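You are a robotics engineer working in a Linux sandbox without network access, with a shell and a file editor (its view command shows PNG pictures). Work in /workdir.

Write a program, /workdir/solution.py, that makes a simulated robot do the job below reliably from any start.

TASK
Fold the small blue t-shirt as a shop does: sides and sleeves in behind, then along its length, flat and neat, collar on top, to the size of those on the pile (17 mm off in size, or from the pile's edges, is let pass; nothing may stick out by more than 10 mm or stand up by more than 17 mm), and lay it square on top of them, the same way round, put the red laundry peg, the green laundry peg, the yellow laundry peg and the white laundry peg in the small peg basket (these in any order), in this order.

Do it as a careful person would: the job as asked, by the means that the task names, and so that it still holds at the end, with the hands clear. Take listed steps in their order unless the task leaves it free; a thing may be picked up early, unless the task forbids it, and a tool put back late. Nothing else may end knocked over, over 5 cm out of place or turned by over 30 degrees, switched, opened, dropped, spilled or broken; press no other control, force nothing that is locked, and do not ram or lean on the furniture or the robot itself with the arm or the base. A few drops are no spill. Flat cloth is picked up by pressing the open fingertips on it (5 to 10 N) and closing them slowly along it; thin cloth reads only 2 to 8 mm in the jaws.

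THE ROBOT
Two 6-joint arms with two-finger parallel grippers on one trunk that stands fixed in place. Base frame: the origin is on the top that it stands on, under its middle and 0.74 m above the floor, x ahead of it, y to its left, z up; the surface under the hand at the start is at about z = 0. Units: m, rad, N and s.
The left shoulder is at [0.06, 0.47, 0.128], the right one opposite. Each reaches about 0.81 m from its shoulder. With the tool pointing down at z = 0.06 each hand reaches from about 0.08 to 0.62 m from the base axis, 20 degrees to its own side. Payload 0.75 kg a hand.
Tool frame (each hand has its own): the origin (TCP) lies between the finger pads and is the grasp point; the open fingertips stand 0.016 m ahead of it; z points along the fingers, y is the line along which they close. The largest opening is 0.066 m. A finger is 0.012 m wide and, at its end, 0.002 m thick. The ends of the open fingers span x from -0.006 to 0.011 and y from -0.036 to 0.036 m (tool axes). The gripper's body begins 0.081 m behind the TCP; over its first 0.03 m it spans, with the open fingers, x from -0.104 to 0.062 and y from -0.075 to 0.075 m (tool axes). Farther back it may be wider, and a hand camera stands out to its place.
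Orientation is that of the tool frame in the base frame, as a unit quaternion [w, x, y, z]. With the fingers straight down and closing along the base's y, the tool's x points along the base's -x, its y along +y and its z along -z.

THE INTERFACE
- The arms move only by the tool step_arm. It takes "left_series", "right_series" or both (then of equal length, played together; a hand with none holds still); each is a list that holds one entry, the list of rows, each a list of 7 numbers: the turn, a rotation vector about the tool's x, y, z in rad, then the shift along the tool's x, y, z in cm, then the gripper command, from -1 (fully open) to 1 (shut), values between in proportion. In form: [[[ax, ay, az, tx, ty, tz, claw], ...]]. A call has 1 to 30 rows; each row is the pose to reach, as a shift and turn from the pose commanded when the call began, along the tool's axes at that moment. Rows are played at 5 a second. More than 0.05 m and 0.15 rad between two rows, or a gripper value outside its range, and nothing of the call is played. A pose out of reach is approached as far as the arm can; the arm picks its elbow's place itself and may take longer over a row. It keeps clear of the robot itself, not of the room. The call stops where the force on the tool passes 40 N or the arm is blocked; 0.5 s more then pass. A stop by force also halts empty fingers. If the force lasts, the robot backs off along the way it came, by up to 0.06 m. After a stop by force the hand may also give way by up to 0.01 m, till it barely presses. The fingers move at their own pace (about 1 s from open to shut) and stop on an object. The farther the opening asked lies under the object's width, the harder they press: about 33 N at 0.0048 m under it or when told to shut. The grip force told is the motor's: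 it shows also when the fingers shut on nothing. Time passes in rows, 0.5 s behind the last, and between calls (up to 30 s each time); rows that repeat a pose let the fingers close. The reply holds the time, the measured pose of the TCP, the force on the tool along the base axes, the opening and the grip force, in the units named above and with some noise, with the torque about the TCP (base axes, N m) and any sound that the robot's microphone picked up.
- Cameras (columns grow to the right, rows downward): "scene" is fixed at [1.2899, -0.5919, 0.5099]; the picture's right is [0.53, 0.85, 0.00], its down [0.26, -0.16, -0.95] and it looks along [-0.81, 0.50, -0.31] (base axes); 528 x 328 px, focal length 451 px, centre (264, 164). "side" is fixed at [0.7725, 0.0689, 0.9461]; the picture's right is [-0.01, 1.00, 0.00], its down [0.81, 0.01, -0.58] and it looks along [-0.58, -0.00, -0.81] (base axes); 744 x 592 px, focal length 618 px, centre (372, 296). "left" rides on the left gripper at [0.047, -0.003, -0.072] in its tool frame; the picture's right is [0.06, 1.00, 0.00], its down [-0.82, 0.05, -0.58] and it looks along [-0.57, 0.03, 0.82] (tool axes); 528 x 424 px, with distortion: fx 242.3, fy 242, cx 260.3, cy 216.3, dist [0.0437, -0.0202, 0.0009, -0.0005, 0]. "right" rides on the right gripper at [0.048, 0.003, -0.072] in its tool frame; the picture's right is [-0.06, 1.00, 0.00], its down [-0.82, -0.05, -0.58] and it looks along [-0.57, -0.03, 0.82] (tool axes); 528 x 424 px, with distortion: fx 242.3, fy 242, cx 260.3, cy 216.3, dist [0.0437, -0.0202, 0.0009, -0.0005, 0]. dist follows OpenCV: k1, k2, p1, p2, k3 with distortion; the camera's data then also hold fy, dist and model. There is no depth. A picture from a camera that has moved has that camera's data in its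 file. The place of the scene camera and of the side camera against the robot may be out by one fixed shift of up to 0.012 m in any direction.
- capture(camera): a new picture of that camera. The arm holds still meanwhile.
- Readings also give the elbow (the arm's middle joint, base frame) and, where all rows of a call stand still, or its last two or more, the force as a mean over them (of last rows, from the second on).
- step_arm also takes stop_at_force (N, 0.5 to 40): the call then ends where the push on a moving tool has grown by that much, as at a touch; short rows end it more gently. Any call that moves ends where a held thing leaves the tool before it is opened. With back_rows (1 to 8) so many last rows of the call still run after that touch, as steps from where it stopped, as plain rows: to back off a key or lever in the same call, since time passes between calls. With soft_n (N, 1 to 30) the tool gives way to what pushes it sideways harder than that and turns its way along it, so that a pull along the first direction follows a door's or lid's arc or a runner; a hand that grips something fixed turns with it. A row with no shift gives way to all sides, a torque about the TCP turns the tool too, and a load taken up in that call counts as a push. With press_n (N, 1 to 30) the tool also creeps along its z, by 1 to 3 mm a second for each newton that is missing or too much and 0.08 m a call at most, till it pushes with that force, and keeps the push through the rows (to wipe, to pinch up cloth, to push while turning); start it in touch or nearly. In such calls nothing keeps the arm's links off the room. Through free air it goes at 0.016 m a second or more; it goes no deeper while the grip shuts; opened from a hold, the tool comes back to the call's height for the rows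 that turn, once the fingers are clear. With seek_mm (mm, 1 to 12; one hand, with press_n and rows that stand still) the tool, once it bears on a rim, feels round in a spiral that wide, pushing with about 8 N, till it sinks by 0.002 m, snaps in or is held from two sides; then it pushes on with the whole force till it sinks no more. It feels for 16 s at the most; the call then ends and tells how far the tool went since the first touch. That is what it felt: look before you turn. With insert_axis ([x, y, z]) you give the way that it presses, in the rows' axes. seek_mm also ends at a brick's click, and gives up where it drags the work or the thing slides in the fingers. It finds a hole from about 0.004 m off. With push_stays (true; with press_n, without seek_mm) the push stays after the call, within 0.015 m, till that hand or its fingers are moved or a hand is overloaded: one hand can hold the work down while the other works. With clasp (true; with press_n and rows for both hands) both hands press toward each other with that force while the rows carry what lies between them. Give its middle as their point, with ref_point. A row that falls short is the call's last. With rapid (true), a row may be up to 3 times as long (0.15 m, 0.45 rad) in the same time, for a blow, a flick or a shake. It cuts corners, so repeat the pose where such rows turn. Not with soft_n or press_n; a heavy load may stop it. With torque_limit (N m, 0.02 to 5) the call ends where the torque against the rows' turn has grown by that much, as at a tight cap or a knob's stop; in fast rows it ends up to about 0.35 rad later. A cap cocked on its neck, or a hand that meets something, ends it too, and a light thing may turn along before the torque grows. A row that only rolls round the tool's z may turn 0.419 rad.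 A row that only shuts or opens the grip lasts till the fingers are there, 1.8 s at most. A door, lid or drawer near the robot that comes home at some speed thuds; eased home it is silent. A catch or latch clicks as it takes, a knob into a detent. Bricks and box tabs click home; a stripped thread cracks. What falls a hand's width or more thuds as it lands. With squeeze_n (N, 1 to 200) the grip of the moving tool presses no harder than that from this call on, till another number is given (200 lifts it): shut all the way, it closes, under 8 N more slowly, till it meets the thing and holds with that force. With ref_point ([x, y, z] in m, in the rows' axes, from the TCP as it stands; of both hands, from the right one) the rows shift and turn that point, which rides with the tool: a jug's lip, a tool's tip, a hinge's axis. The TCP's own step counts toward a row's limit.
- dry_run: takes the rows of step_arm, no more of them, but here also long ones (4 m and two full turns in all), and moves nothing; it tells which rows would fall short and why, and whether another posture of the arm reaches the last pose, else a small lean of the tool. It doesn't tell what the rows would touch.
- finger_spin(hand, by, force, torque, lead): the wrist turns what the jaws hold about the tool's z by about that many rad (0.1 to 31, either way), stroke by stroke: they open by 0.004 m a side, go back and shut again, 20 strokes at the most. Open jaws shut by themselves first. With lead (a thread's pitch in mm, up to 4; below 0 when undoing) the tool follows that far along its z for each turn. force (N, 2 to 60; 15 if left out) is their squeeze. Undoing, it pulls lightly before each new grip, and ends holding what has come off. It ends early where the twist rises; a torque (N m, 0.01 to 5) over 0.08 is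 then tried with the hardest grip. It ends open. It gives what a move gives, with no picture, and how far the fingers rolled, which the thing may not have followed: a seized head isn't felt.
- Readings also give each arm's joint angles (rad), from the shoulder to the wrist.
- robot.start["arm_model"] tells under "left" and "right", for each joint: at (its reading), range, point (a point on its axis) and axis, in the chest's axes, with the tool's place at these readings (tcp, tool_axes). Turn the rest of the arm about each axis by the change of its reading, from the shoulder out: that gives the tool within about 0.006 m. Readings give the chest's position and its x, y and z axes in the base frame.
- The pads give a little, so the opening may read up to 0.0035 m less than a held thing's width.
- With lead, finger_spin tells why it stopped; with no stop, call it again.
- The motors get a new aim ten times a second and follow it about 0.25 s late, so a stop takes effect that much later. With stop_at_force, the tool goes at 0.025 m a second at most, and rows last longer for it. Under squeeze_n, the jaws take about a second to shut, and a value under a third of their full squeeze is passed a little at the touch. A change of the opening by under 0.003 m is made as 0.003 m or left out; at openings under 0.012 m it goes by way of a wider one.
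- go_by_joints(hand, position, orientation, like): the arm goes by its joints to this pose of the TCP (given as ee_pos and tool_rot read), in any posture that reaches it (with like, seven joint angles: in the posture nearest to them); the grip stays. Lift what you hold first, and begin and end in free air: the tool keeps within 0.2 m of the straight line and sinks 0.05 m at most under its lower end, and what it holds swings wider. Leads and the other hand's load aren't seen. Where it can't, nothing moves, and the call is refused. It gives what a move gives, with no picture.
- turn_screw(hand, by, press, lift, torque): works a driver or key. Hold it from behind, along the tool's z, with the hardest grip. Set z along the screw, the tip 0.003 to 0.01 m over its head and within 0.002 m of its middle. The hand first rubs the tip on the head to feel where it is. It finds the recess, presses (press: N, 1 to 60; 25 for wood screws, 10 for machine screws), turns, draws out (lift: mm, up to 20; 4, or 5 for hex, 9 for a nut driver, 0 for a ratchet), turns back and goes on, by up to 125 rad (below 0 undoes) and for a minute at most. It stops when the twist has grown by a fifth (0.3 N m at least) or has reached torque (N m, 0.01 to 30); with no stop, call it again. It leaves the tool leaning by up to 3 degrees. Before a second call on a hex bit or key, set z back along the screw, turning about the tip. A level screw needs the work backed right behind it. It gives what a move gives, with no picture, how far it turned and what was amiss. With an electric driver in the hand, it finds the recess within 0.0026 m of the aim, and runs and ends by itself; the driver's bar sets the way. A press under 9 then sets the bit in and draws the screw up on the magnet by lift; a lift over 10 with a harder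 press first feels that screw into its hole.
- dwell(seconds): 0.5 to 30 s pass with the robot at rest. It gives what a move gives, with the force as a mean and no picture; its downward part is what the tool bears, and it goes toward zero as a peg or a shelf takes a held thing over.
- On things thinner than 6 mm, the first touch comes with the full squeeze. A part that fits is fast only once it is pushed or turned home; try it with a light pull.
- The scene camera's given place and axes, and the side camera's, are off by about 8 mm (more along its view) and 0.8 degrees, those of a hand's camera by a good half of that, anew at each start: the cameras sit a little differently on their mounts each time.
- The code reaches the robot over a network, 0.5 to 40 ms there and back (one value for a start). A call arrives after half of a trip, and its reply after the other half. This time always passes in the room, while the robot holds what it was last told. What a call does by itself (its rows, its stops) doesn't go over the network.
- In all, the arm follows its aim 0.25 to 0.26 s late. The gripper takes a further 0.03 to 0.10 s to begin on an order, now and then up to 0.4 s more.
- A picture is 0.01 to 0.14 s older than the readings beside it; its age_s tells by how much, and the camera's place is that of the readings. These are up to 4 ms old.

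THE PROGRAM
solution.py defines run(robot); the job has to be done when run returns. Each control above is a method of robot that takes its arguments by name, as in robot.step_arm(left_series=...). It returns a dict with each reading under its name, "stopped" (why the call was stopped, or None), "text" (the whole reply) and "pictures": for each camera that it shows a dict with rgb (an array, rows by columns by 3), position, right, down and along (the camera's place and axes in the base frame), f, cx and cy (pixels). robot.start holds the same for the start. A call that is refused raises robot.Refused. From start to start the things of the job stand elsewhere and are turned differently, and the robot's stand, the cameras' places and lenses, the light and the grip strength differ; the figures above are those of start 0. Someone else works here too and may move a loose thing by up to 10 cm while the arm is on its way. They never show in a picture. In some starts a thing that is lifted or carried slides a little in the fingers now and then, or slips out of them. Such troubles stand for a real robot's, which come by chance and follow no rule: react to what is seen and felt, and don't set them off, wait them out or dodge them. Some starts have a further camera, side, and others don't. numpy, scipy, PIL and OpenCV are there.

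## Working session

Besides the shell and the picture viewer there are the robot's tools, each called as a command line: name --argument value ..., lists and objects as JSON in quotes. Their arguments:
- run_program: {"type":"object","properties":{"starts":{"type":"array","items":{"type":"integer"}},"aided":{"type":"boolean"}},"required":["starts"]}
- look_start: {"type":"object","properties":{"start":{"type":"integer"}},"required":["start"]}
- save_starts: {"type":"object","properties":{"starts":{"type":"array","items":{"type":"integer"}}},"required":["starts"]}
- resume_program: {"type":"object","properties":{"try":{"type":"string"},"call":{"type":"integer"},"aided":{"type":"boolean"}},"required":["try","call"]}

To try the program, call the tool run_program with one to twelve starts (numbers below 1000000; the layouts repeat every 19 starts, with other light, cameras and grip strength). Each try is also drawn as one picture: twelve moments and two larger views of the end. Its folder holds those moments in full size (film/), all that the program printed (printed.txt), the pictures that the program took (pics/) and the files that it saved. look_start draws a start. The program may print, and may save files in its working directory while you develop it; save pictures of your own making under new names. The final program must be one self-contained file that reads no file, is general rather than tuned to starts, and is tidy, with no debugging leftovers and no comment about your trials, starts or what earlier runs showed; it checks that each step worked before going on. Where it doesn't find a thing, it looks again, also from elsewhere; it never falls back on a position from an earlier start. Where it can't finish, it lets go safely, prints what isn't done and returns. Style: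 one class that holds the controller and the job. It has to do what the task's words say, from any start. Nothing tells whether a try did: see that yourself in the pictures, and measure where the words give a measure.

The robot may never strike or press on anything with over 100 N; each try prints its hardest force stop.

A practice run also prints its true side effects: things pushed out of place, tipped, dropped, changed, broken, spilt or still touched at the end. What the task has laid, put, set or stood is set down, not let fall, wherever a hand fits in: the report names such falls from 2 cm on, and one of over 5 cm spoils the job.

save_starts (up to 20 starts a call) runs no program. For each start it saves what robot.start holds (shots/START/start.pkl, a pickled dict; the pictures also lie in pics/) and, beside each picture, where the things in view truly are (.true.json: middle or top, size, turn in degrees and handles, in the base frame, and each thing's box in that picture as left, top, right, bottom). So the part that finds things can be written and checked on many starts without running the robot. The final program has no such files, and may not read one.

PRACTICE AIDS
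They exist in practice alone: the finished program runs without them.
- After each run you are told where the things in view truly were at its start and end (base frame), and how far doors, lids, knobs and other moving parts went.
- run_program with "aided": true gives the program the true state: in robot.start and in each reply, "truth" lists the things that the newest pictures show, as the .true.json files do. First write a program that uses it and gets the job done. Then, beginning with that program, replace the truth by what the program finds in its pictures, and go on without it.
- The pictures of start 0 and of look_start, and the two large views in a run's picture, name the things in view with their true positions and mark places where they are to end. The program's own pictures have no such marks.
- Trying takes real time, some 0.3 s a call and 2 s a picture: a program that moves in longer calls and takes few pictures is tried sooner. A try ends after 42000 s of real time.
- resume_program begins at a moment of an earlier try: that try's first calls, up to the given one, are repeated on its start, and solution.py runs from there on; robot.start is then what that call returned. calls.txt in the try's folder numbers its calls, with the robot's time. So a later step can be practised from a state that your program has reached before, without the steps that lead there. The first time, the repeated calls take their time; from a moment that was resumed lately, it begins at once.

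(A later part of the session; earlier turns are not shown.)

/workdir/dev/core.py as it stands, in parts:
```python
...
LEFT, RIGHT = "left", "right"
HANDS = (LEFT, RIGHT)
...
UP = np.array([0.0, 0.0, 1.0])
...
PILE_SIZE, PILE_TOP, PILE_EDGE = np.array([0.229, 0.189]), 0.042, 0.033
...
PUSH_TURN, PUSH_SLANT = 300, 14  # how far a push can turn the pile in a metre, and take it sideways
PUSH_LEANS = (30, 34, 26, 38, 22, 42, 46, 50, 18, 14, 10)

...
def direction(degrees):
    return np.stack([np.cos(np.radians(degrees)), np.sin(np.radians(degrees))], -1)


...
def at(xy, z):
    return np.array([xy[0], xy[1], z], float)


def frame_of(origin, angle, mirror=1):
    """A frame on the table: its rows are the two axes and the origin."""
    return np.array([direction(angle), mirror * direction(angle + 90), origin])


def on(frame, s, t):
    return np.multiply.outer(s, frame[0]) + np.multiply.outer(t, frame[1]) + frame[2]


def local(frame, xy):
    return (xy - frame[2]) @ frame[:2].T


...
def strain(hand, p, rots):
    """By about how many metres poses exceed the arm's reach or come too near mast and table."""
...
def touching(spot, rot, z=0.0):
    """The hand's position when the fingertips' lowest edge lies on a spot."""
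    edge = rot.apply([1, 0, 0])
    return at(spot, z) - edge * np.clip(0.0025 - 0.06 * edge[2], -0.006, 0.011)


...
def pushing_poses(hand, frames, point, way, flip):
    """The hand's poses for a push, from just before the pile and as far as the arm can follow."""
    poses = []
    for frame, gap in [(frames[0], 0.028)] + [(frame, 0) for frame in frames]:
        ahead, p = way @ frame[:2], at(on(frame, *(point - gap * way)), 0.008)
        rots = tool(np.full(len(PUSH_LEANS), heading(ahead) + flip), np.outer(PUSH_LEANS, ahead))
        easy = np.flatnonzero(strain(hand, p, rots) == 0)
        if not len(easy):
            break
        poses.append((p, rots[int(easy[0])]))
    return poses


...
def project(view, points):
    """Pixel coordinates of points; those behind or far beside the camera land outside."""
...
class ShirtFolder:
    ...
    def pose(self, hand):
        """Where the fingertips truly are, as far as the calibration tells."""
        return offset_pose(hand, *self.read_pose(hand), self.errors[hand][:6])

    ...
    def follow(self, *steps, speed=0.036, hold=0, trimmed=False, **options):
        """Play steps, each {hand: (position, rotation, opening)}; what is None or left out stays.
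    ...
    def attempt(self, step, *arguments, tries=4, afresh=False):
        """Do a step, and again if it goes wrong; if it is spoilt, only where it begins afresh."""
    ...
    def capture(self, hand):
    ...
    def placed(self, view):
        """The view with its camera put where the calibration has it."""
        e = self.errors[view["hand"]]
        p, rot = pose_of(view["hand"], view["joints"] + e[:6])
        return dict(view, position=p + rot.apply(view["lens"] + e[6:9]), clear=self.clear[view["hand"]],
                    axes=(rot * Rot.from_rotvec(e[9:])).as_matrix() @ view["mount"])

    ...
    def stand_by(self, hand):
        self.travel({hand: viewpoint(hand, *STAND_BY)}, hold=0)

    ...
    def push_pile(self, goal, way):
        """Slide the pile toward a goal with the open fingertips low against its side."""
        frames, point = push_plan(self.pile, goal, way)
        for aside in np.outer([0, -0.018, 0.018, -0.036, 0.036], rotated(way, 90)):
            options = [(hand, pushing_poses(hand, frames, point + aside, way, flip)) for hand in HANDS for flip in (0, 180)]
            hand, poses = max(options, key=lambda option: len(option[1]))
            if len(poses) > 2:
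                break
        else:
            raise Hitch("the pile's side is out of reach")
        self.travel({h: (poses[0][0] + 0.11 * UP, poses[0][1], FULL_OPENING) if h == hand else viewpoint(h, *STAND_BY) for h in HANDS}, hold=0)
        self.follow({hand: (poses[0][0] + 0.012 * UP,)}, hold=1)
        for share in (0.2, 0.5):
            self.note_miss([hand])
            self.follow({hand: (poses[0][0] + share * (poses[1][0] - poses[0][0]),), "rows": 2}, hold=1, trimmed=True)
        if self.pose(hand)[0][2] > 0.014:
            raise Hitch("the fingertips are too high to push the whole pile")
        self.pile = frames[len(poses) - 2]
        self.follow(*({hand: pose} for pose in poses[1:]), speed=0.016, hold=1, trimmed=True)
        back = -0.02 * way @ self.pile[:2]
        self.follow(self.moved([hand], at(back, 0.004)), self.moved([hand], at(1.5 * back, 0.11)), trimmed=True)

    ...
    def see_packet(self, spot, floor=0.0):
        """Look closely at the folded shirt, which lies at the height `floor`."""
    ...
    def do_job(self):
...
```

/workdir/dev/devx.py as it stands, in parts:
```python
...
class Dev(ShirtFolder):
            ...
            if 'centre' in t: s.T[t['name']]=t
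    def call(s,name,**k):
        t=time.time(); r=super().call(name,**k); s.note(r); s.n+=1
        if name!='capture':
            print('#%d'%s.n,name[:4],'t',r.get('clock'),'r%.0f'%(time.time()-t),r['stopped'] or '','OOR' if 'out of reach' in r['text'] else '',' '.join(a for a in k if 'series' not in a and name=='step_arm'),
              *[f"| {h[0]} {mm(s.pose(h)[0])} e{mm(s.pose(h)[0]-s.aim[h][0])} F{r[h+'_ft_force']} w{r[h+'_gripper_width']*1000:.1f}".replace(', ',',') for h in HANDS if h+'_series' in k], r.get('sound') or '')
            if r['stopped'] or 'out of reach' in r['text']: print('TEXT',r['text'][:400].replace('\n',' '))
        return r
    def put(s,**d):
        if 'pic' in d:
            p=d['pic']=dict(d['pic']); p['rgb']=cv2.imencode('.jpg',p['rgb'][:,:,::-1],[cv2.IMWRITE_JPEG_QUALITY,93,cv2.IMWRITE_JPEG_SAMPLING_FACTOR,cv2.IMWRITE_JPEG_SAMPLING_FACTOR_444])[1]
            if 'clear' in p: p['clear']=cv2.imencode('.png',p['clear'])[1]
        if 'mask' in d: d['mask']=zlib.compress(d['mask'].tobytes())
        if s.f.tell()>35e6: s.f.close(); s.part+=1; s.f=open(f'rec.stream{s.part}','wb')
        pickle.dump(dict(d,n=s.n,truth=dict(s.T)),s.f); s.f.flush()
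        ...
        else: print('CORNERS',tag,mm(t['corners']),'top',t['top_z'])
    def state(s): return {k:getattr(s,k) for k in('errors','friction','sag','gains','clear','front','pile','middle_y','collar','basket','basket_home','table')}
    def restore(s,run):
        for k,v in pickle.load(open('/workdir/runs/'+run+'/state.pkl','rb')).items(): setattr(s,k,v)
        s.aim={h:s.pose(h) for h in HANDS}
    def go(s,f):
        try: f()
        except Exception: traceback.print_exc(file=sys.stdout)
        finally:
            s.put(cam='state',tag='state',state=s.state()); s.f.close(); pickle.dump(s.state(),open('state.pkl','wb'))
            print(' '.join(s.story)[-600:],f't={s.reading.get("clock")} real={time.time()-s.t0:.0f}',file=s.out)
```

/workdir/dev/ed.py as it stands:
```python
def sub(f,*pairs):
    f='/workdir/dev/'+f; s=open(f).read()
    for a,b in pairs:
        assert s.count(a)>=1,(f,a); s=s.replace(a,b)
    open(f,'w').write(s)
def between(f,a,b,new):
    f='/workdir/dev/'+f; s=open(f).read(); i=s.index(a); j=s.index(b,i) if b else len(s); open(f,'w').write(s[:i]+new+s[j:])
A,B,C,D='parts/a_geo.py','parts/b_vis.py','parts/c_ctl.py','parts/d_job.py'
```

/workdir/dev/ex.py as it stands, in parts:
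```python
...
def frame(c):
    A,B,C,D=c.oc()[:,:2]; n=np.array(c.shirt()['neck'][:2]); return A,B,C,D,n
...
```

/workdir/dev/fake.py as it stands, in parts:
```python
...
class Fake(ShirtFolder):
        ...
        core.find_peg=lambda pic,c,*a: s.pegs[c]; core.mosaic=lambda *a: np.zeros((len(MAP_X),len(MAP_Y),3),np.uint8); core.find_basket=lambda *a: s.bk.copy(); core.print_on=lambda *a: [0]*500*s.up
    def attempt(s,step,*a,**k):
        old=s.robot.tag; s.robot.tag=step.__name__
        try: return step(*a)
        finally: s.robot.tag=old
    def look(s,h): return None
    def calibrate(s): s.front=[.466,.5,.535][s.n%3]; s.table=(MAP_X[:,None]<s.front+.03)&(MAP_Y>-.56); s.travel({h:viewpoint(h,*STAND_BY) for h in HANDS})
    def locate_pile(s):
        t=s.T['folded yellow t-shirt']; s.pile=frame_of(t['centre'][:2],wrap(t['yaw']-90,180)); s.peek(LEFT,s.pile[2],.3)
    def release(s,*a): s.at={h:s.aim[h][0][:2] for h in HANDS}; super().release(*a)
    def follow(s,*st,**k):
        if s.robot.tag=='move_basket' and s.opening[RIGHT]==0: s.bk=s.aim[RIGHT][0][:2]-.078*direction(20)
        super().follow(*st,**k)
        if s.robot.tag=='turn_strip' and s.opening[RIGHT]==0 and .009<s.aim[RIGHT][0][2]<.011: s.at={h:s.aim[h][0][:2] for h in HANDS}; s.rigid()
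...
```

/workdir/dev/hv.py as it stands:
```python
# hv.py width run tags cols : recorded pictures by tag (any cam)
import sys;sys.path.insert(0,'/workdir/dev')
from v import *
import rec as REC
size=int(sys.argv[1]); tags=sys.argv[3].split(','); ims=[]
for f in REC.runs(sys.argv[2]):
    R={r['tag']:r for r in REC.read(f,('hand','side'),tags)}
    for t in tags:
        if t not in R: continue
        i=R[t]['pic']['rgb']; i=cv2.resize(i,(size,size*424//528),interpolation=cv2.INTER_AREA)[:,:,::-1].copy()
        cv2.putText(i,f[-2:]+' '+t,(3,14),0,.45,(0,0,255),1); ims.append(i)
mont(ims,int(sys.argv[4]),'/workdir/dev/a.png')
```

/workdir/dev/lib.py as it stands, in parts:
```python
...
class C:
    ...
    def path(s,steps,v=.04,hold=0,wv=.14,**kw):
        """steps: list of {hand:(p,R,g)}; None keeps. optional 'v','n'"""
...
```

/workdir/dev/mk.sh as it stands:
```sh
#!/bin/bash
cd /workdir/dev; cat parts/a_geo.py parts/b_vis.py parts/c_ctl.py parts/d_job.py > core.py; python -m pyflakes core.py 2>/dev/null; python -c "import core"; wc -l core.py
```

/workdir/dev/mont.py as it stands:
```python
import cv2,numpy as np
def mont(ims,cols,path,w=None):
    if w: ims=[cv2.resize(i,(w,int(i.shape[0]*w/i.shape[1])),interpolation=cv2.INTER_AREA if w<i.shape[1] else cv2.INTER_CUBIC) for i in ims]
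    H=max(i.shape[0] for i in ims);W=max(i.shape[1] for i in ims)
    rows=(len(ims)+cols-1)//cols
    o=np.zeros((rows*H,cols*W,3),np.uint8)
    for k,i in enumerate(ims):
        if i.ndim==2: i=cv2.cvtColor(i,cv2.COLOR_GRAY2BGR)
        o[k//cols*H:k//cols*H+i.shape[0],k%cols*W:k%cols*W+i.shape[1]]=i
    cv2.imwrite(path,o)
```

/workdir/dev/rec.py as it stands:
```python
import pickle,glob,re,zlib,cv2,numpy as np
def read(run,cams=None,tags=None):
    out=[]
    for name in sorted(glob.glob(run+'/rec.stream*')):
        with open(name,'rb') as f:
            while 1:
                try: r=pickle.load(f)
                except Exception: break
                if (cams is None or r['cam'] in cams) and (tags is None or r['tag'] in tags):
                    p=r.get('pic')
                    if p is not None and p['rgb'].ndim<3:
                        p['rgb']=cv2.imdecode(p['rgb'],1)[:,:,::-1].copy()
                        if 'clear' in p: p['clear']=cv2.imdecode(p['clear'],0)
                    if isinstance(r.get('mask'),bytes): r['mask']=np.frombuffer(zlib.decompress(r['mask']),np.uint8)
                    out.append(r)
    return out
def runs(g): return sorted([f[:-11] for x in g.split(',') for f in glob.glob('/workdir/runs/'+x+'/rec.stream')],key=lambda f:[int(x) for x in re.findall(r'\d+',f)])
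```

```bash
cd /workdir; grep -v 'rapid\|locate_pile\|go_b' runs/031_start78/log.txt | cut -c1-150 | grep '>>\|<<\|!!\|SNAP'; sed -n '/>> push_pile[789] /,$p' runs/031_start78/log.txt | grep -v 'rapid\|locate' | cut -c1-120 | tail -14; python - <<'E'
import sys; sys.path.insert(0,'dev')
from core import *
import rec as REC
R=REC.read('runs/031_start78',('view','side'))
last=None
for r in R:
    y,c=r['truth'].get('folded yellow t-shirt'),r['truth'].get('folded cream t-shirt')
    if y and c:
        k=(tuple(y['centre'][:2]),y['yaw'],tuple(c['centre'][:2]),c['yaw'])
        if k!=last: print(r['n'],k,np.round(1000*local(frame_of(y['centre'][:2],y['yaw']-90),np.array(c['centre'][:2]))))
        last=k
E
```

```text
>> clear_pile1 t=534.8 real=1 #2 ()
>> hang_out1 t=537.3 real=4 #6 
>> pinch1 t=539.6 real=6 #7 ({right:([443,4,46] yaw51lean[9, 12] [0,0])})
#16 SNAP hang_out1 c[319,-164,23] top0.065 open0.29 oc[[307,-96,2],[323,-22,11],[224,-168,23],[313,-144,2]] n[0.292,-0.25,0.001]
#17 SNAP clear_pile1 c[319,-164,23] top0.065 open0.29 oc[[307,-96,2],[323,-22,11],[224,-168,23],[313,-144,2]] n[0.292,-0.25,0.001]
>> return_pile1 t=558.9 real=255 #17 ()
<< pile frame[443,7]@3.0 ('[451,12,31]', 3.0)
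>> push_pile1 t=563.8 real=260 #22 (frame[364,460]@0.0 [0,1000])
<< pile frame[433,162]@-2.3 ('[440,167,31]', -3.0)
>> push_pile2 t=580.1 real=296 #33 (frame[364,460]@0.0 [0,1000])
<< pile frame[433,210]@-3.2 ('[439,214,31]', -4.0)
>> push_pile3 t=594.7 real=308 #44 (frame[364,460]@0.0 [0,1000])
<< pile frame[409,359]@-2.8 ('[413,363,31]', -3.0)
>> push_pile4 t=608.6 real=322 #55 (frame[364,460]@0.0 [0,1000])
<< pile frame[407,454]@-2.1 ('[410,458,31]', -3.0)
>> push_pile5 t=621.6 real=335 #66 (frame[331,537]@-29.5 [0,1000])
<< pile frame[410,489]@-14.9 ('[415,493,31]', -15.0)
>> push_pile6 t=634.0 real=346 #77 (frame[315,546]@-29.5 [-1000,0])
<< pile frame[315,533]@-25.8 ('[319,536,31]', -26.0)
#91 SNAP return_pile1 c[320,-164,22] top0.064 open0.29 oc[[307,-96,2],[324,-8,6],[224,-168,23],[313,-144,2]] n[0.292,-0.25,0.001]
4 ((0.451, 0.012), 93.0, (0.44, 0.007), 93.0) [-11.  -4.]
31 ((0.44, 0.167), 87.0, (0.43, 0.167), 87.0) [-10.  -1.]
42 ((0.439, 0.214), 86.0, (0.429, 0.216), 86.0) [-10.   1.]
53 ((0.413, 0.363), 87.0, (0.403, 0.365), 87.0) [-10.   1.]
64 ((0.41, 0.458), 87.0, (0.4, 0.46), 87.0) [-10.   1.]
75 ((0.415, 0.493), 75.0, (0.405, 0.5), 75.0) [-11.   4.]
88 ((0.319, 0.536), 64.0, (0.344, 0.524), 68.0) [28.  0.]
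```

```bash
cd /workdir && sed -n '/>> push_pile6 /,$p' runs/031_start78/log.txt | grep -v 'locate' | cut -c1-150 | head -12; python - <<'E'
import sys; sys.path.insert(0,'dev')
from core import *
from v import mont
import rec as REC
R=REC.read('runs/031_start78',('view','side'))
ims=[]
for r in R:
    if r['n']>=88 and r['n']<=91:
        p=r['pic']; print(r['n'],r['cam'],r['tag']); i=p['rgb']
        c=np.array([.32,.536,.02]); 
        if r['cam']=='side':
            import lib; u=lib.project(p,c)
        else: u=project(p,c.astype(np.float32)[None])[0]
        rr=130 if r['cam']=='view' else 110; k=500/(2*rr)
        ims.append(cv2.warpAffine(i,np.array([[k,0,250-k*u[0]],[0,k,250-k*u[1]]]),(500,500),flags=cv2.INTER_CUBIC)[:,:,::-1].copy())
mont(ims,3,'/workdir/dev/a.png')
E
```

```text
>> push_pile6 t=634.0 real=346 #77 (frame[315,546]@-29.5 [-1000,0])
#78 step t 636.6 r2   rapid | l [533,429,133] e[-14,1,15] F[-22.4,2.0,-6.3] w66.1 | r [299,-358,270] e[-1,2,5] F[2.7,0.6,0.7] w66.1 
#79 step t 637.3 r0   rapid | l [547,424,113] e[1,-4,-5] F[-25.2,3.3,-5.5] w66.1 | r [299,-358,270] e[-1,2,5] F[1.5,1.3,0.5] w66.1 
#80 step t 638.6 r1    | l [544,424,11] e[-2,-4,-9] F[14.2,-0.5,1.7] w66.1 
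#81 step t 639.7 r1    | l [540,432,4] e[-1,2,-4] F[25.2,-4.2,-1.5] w66.1 
#82 step t 640.9 r1    | l [533,432,8] e[0,0,0] F[20.1,-1.4,-2.6] w66.1 
#83 step t 643.6 r4    | l [415,463,22] e[8,-3,14] F[18.2,-4.2,7.5] w65.9 
#84 step t 644.9 r1    | l [436,451,120] e[3,0,2] F[-2.1,0.0,-7.2] w66.1 
#85 step t 645.6 r0   rapid | r [299,-358,271] e[-1,2,6] F[1.2,0.4,0.6] w66.1 
#86 step t 647.7 r1   rapid | l [394,510,250] e[16,-20,-50] F[10.0,3.9,6.7] w66.1 
#87 step t 649.2 r1   rapid | l [378,529,300] e[0,-1,-1] F[6.7,4.5,5.2] w66.1 
#89 step t 650.4 r1   rapid | l [321,532,302] e[1,0,2] F[8.0,3.3,5.2] w66.1 
88 view 88
90 view 90
91 side return_pile1
```

View /workdir/dev/a.png

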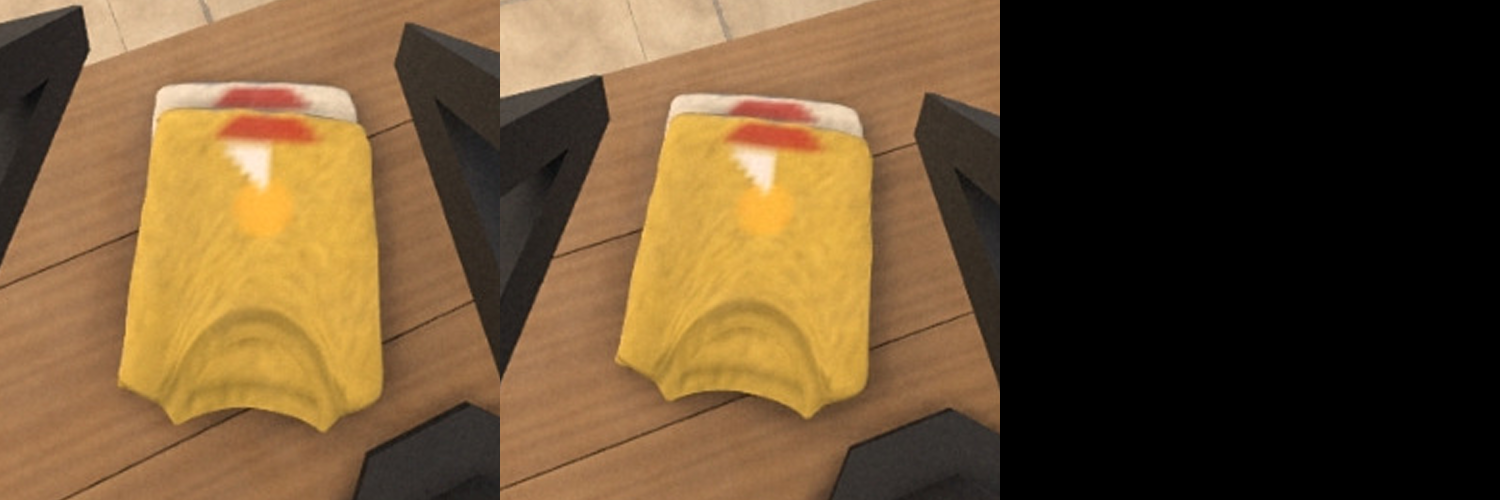

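```bash
cd /workdir/dev && python - <<'E'
from ed import *
sub(A,('ahead, p = way @ frame[:2], at(on(frame, *(point - gap * way)), 0.008)','ahead, spot = way @ frame[:2], on(frame, *(point - gap * way))'),
('''        easy = np.flatnonzero(strain(hand, p, rots) == 0)
        if not len(easy):
            break
        poses.append((p, rots[int(easy[0])]))''','''        easy = np.flatnonzero(strain(hand, at(spot, 0.008), rots) == 0)
        if not len(easy):
            break
        rot = rots[int(easy[0])]
        poses.append((at(spot, touching(spot, rot)[2]), rot))'''),
('PUSH_LEANS = (30, 34, 26, 38, 22, 42, 46, 50, 18, 14, 10)','PUSH_LEANS = (24, 28, 20, 32, 16, 36, 40, 44, 48, 12)'))
sub(D,('''        if self.pose(hand)[0][2] > 0.014:''','''        if self.pose(hand)[0][2] > poses[0][0][2] + 0.006:'''),
('self.follow({hand: (poses[0][0] + 0.012 * UP,)}, hold=1)','self.follow({hand: (poses[0][0] + 0.016 * UP,)}, hold=1)'))
E
bash mk.sh; for k in 1 2; do python fake2.py $k 2>&1 | cut -c1-260 & done; wait; cd ..; cat > solution.py <<'E'
import sys; sys.path.insert(0,'/workdir/dev')
from devx import *
def run(robot):
    c=Dev(robot); c.restore('029_start78'); c.collar=direction(180); c.pile_home=frame_of((.304,.540),-29.5); c.basket_home=np.array([.125,-.21]); c.stacked=True
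    def job():
        c.attempt(c.return_pile); c.see_packet(c.pile[2],PILE_TOP); c.stand_by(LEFT)
    c.go(job)
E
cat > dev/slabs.py <<'E'
import sys; sys.path.insert(0,'/workdir/dev')
from core import *
import rec as REC
for run in REC.runs(sys.argv[1]):
  last=None; out=[]
  for r in REC.read(run,('view','side')):
    y,c=r['truth'].get('folded yellow t-shirt'),r['truth'].get('folded cream t-shirt')
    if y and c:
        k=(tuple(y['centre'][:2]),y['yaw'],tuple(c['centre'][:2]),c['yaw'])
        if k!=last: out.append('%d,%d@%d'%(*np.round(100*np.array(k[0])),k[1]-90)+str(np.round(1000*local(frame_of(y['centre'][:2],y['yaw']-90),np.array(c['centre'][:2]))).astype(int).tolist()).replace(' ',''))
        last=k
  print(run[-6:],*out)
E
```

```text
1598 core.py
```

resume_program --try "029_start78" --call 406 --aided true

```text
start 78: the program ran to its end; ended at 650 s after 99 calls; force stops 0; side effects: none; picture: runs/032_start78/film.png
truly, at the start (base frame, m): small blue t-shirt middle [0.247, 0.202, 0.033], its own corners (two of the hem, then the upper outer ends) [[0.261, 0.137, 0.002], [0.271, 0.169, 0.001], [0.209, 0.266, 0.001], [0.294, 0.133, 0.001]], the middle of its top edge [0.225, 0.15, 0.03], 21% lying open; red laundry peg middle [0.335, -0.279, 0.008], turned -86.0 degrees; small peg basket top [0.127, -0.208, 0.006], turned -119.0 degrees; green laundry peg middle [0.438, -0.296, 0.008], turned 90.0 degrees; yellow laundry peg middle [0.416, -0.207, 0.008], turned 164.0 degrees; white laundry peg middle [0.352, -0.095, 0.008], turned 177.0 degrees; folded yellow t-shirt middle [0.307, 0.543, 0.031], turned 60.0 degrees; folded cream t-shirt middle [0.298, 0.54, 0.01], turned 57.0 degrees; small peg basket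 middle [0.127, -0.208, 0.027], turned 61.0 degrees
truly, at the end (base frame, m): small blue t-shirt middle [0.323, 0.541, 0.054], its own corners (two of the hem, then the upper outer ends) [[0.23, 0.54, 0.048], [0.278, 0.627, 0.051], [0.337, 0.623, 0.051], [0.297, 0.607, 0.065]], the middle of its top edge [0.214, 0.577, 0.043], 29% lying open; red laundry peg middle [0.287, -0.471, 0.008], turned 91.0 degrees; small peg basket top [-0.06, -0.222, 0.006], turned -105.0 degrees; green laundry peg middle [0.252, -0.474, 0.008], turned -88.0 degrees; yellow laundry peg middle [0.322, -0.47, 0.008], turned 90.0 degrees; white laundry peg middle [0.36, -0.468, 0.008], turned 88.0 degrees; folded yellow t-shirt middle [0.317, 0.544, 0.031], turned 63.0 degrees; folded cream t-shirt middle [0.315, 0.539, 0.01], turned 64.0 degrees
return_p t=649.7 real=212
```

```bash
cd /workdir && cp -r dev/parts dev/parts_033 && python - <<'E'
import sys; sys.path.insert(0,'dev')
from ed import *
sub('devx.py',('''    def call(s,name,**k):
        t=time.time();''','''    cap=1e9; scoop=False
    def lay_on_pile(s,*a):
        s.scoop=True
        try: return super().lay_on_pile(*a)
        finally: s.scoop=False
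    def check_grip(s,*hands):
        if s.scoop:
            s.count['G']=i=s.count.get('G',0)+1
            for h in HANDS: s.put(cam='hand',tag=f'G{i}{h[0]}',pic=s.placed(s.capture(h)))
        super().check_grip(*hands)
    def call(s,name,**k):
        if time.time()-s.t0>s.cap: s.story.append('CAP'); raise TimeoutError
        t=time.time();'''),
('''    def state(s):''','''    def attempt(s,step,*a,**k):
        if step.__name__=='fold_and_stack':
            f=step
            def fold_and_stack():
                s.story.append('|')
                try: f()
                except Spoilt as e:
                    if not getattr(e,'told',0): s.story.append(f'!{e}'); e.told=1
                    raise
            step=fold_and_stack
        return super().attempt(step,*a,**k)
    def state(s):'''),
("'basket_home','table')}","'basket_home','table','pile_home')}"))
E
cat > solution.py <<'E'
import sys; sys.path.insert(0,'/workdir/dev')
from devx import *
def run(robot):
    c=Dev(robot); c.cap=9000
    def job():
        c.do_job()
        if c.stacked: c.see_packet(c.pile[2],PILE_TOP); c.stand_by(LEFT)
    c.go(job)
E
python -c "import sys; sys.path.insert(0,'dev'); import devx"; df -h . | tail -1
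```

```text
/dev/vda        252G  2.2G   79G   3% /
```

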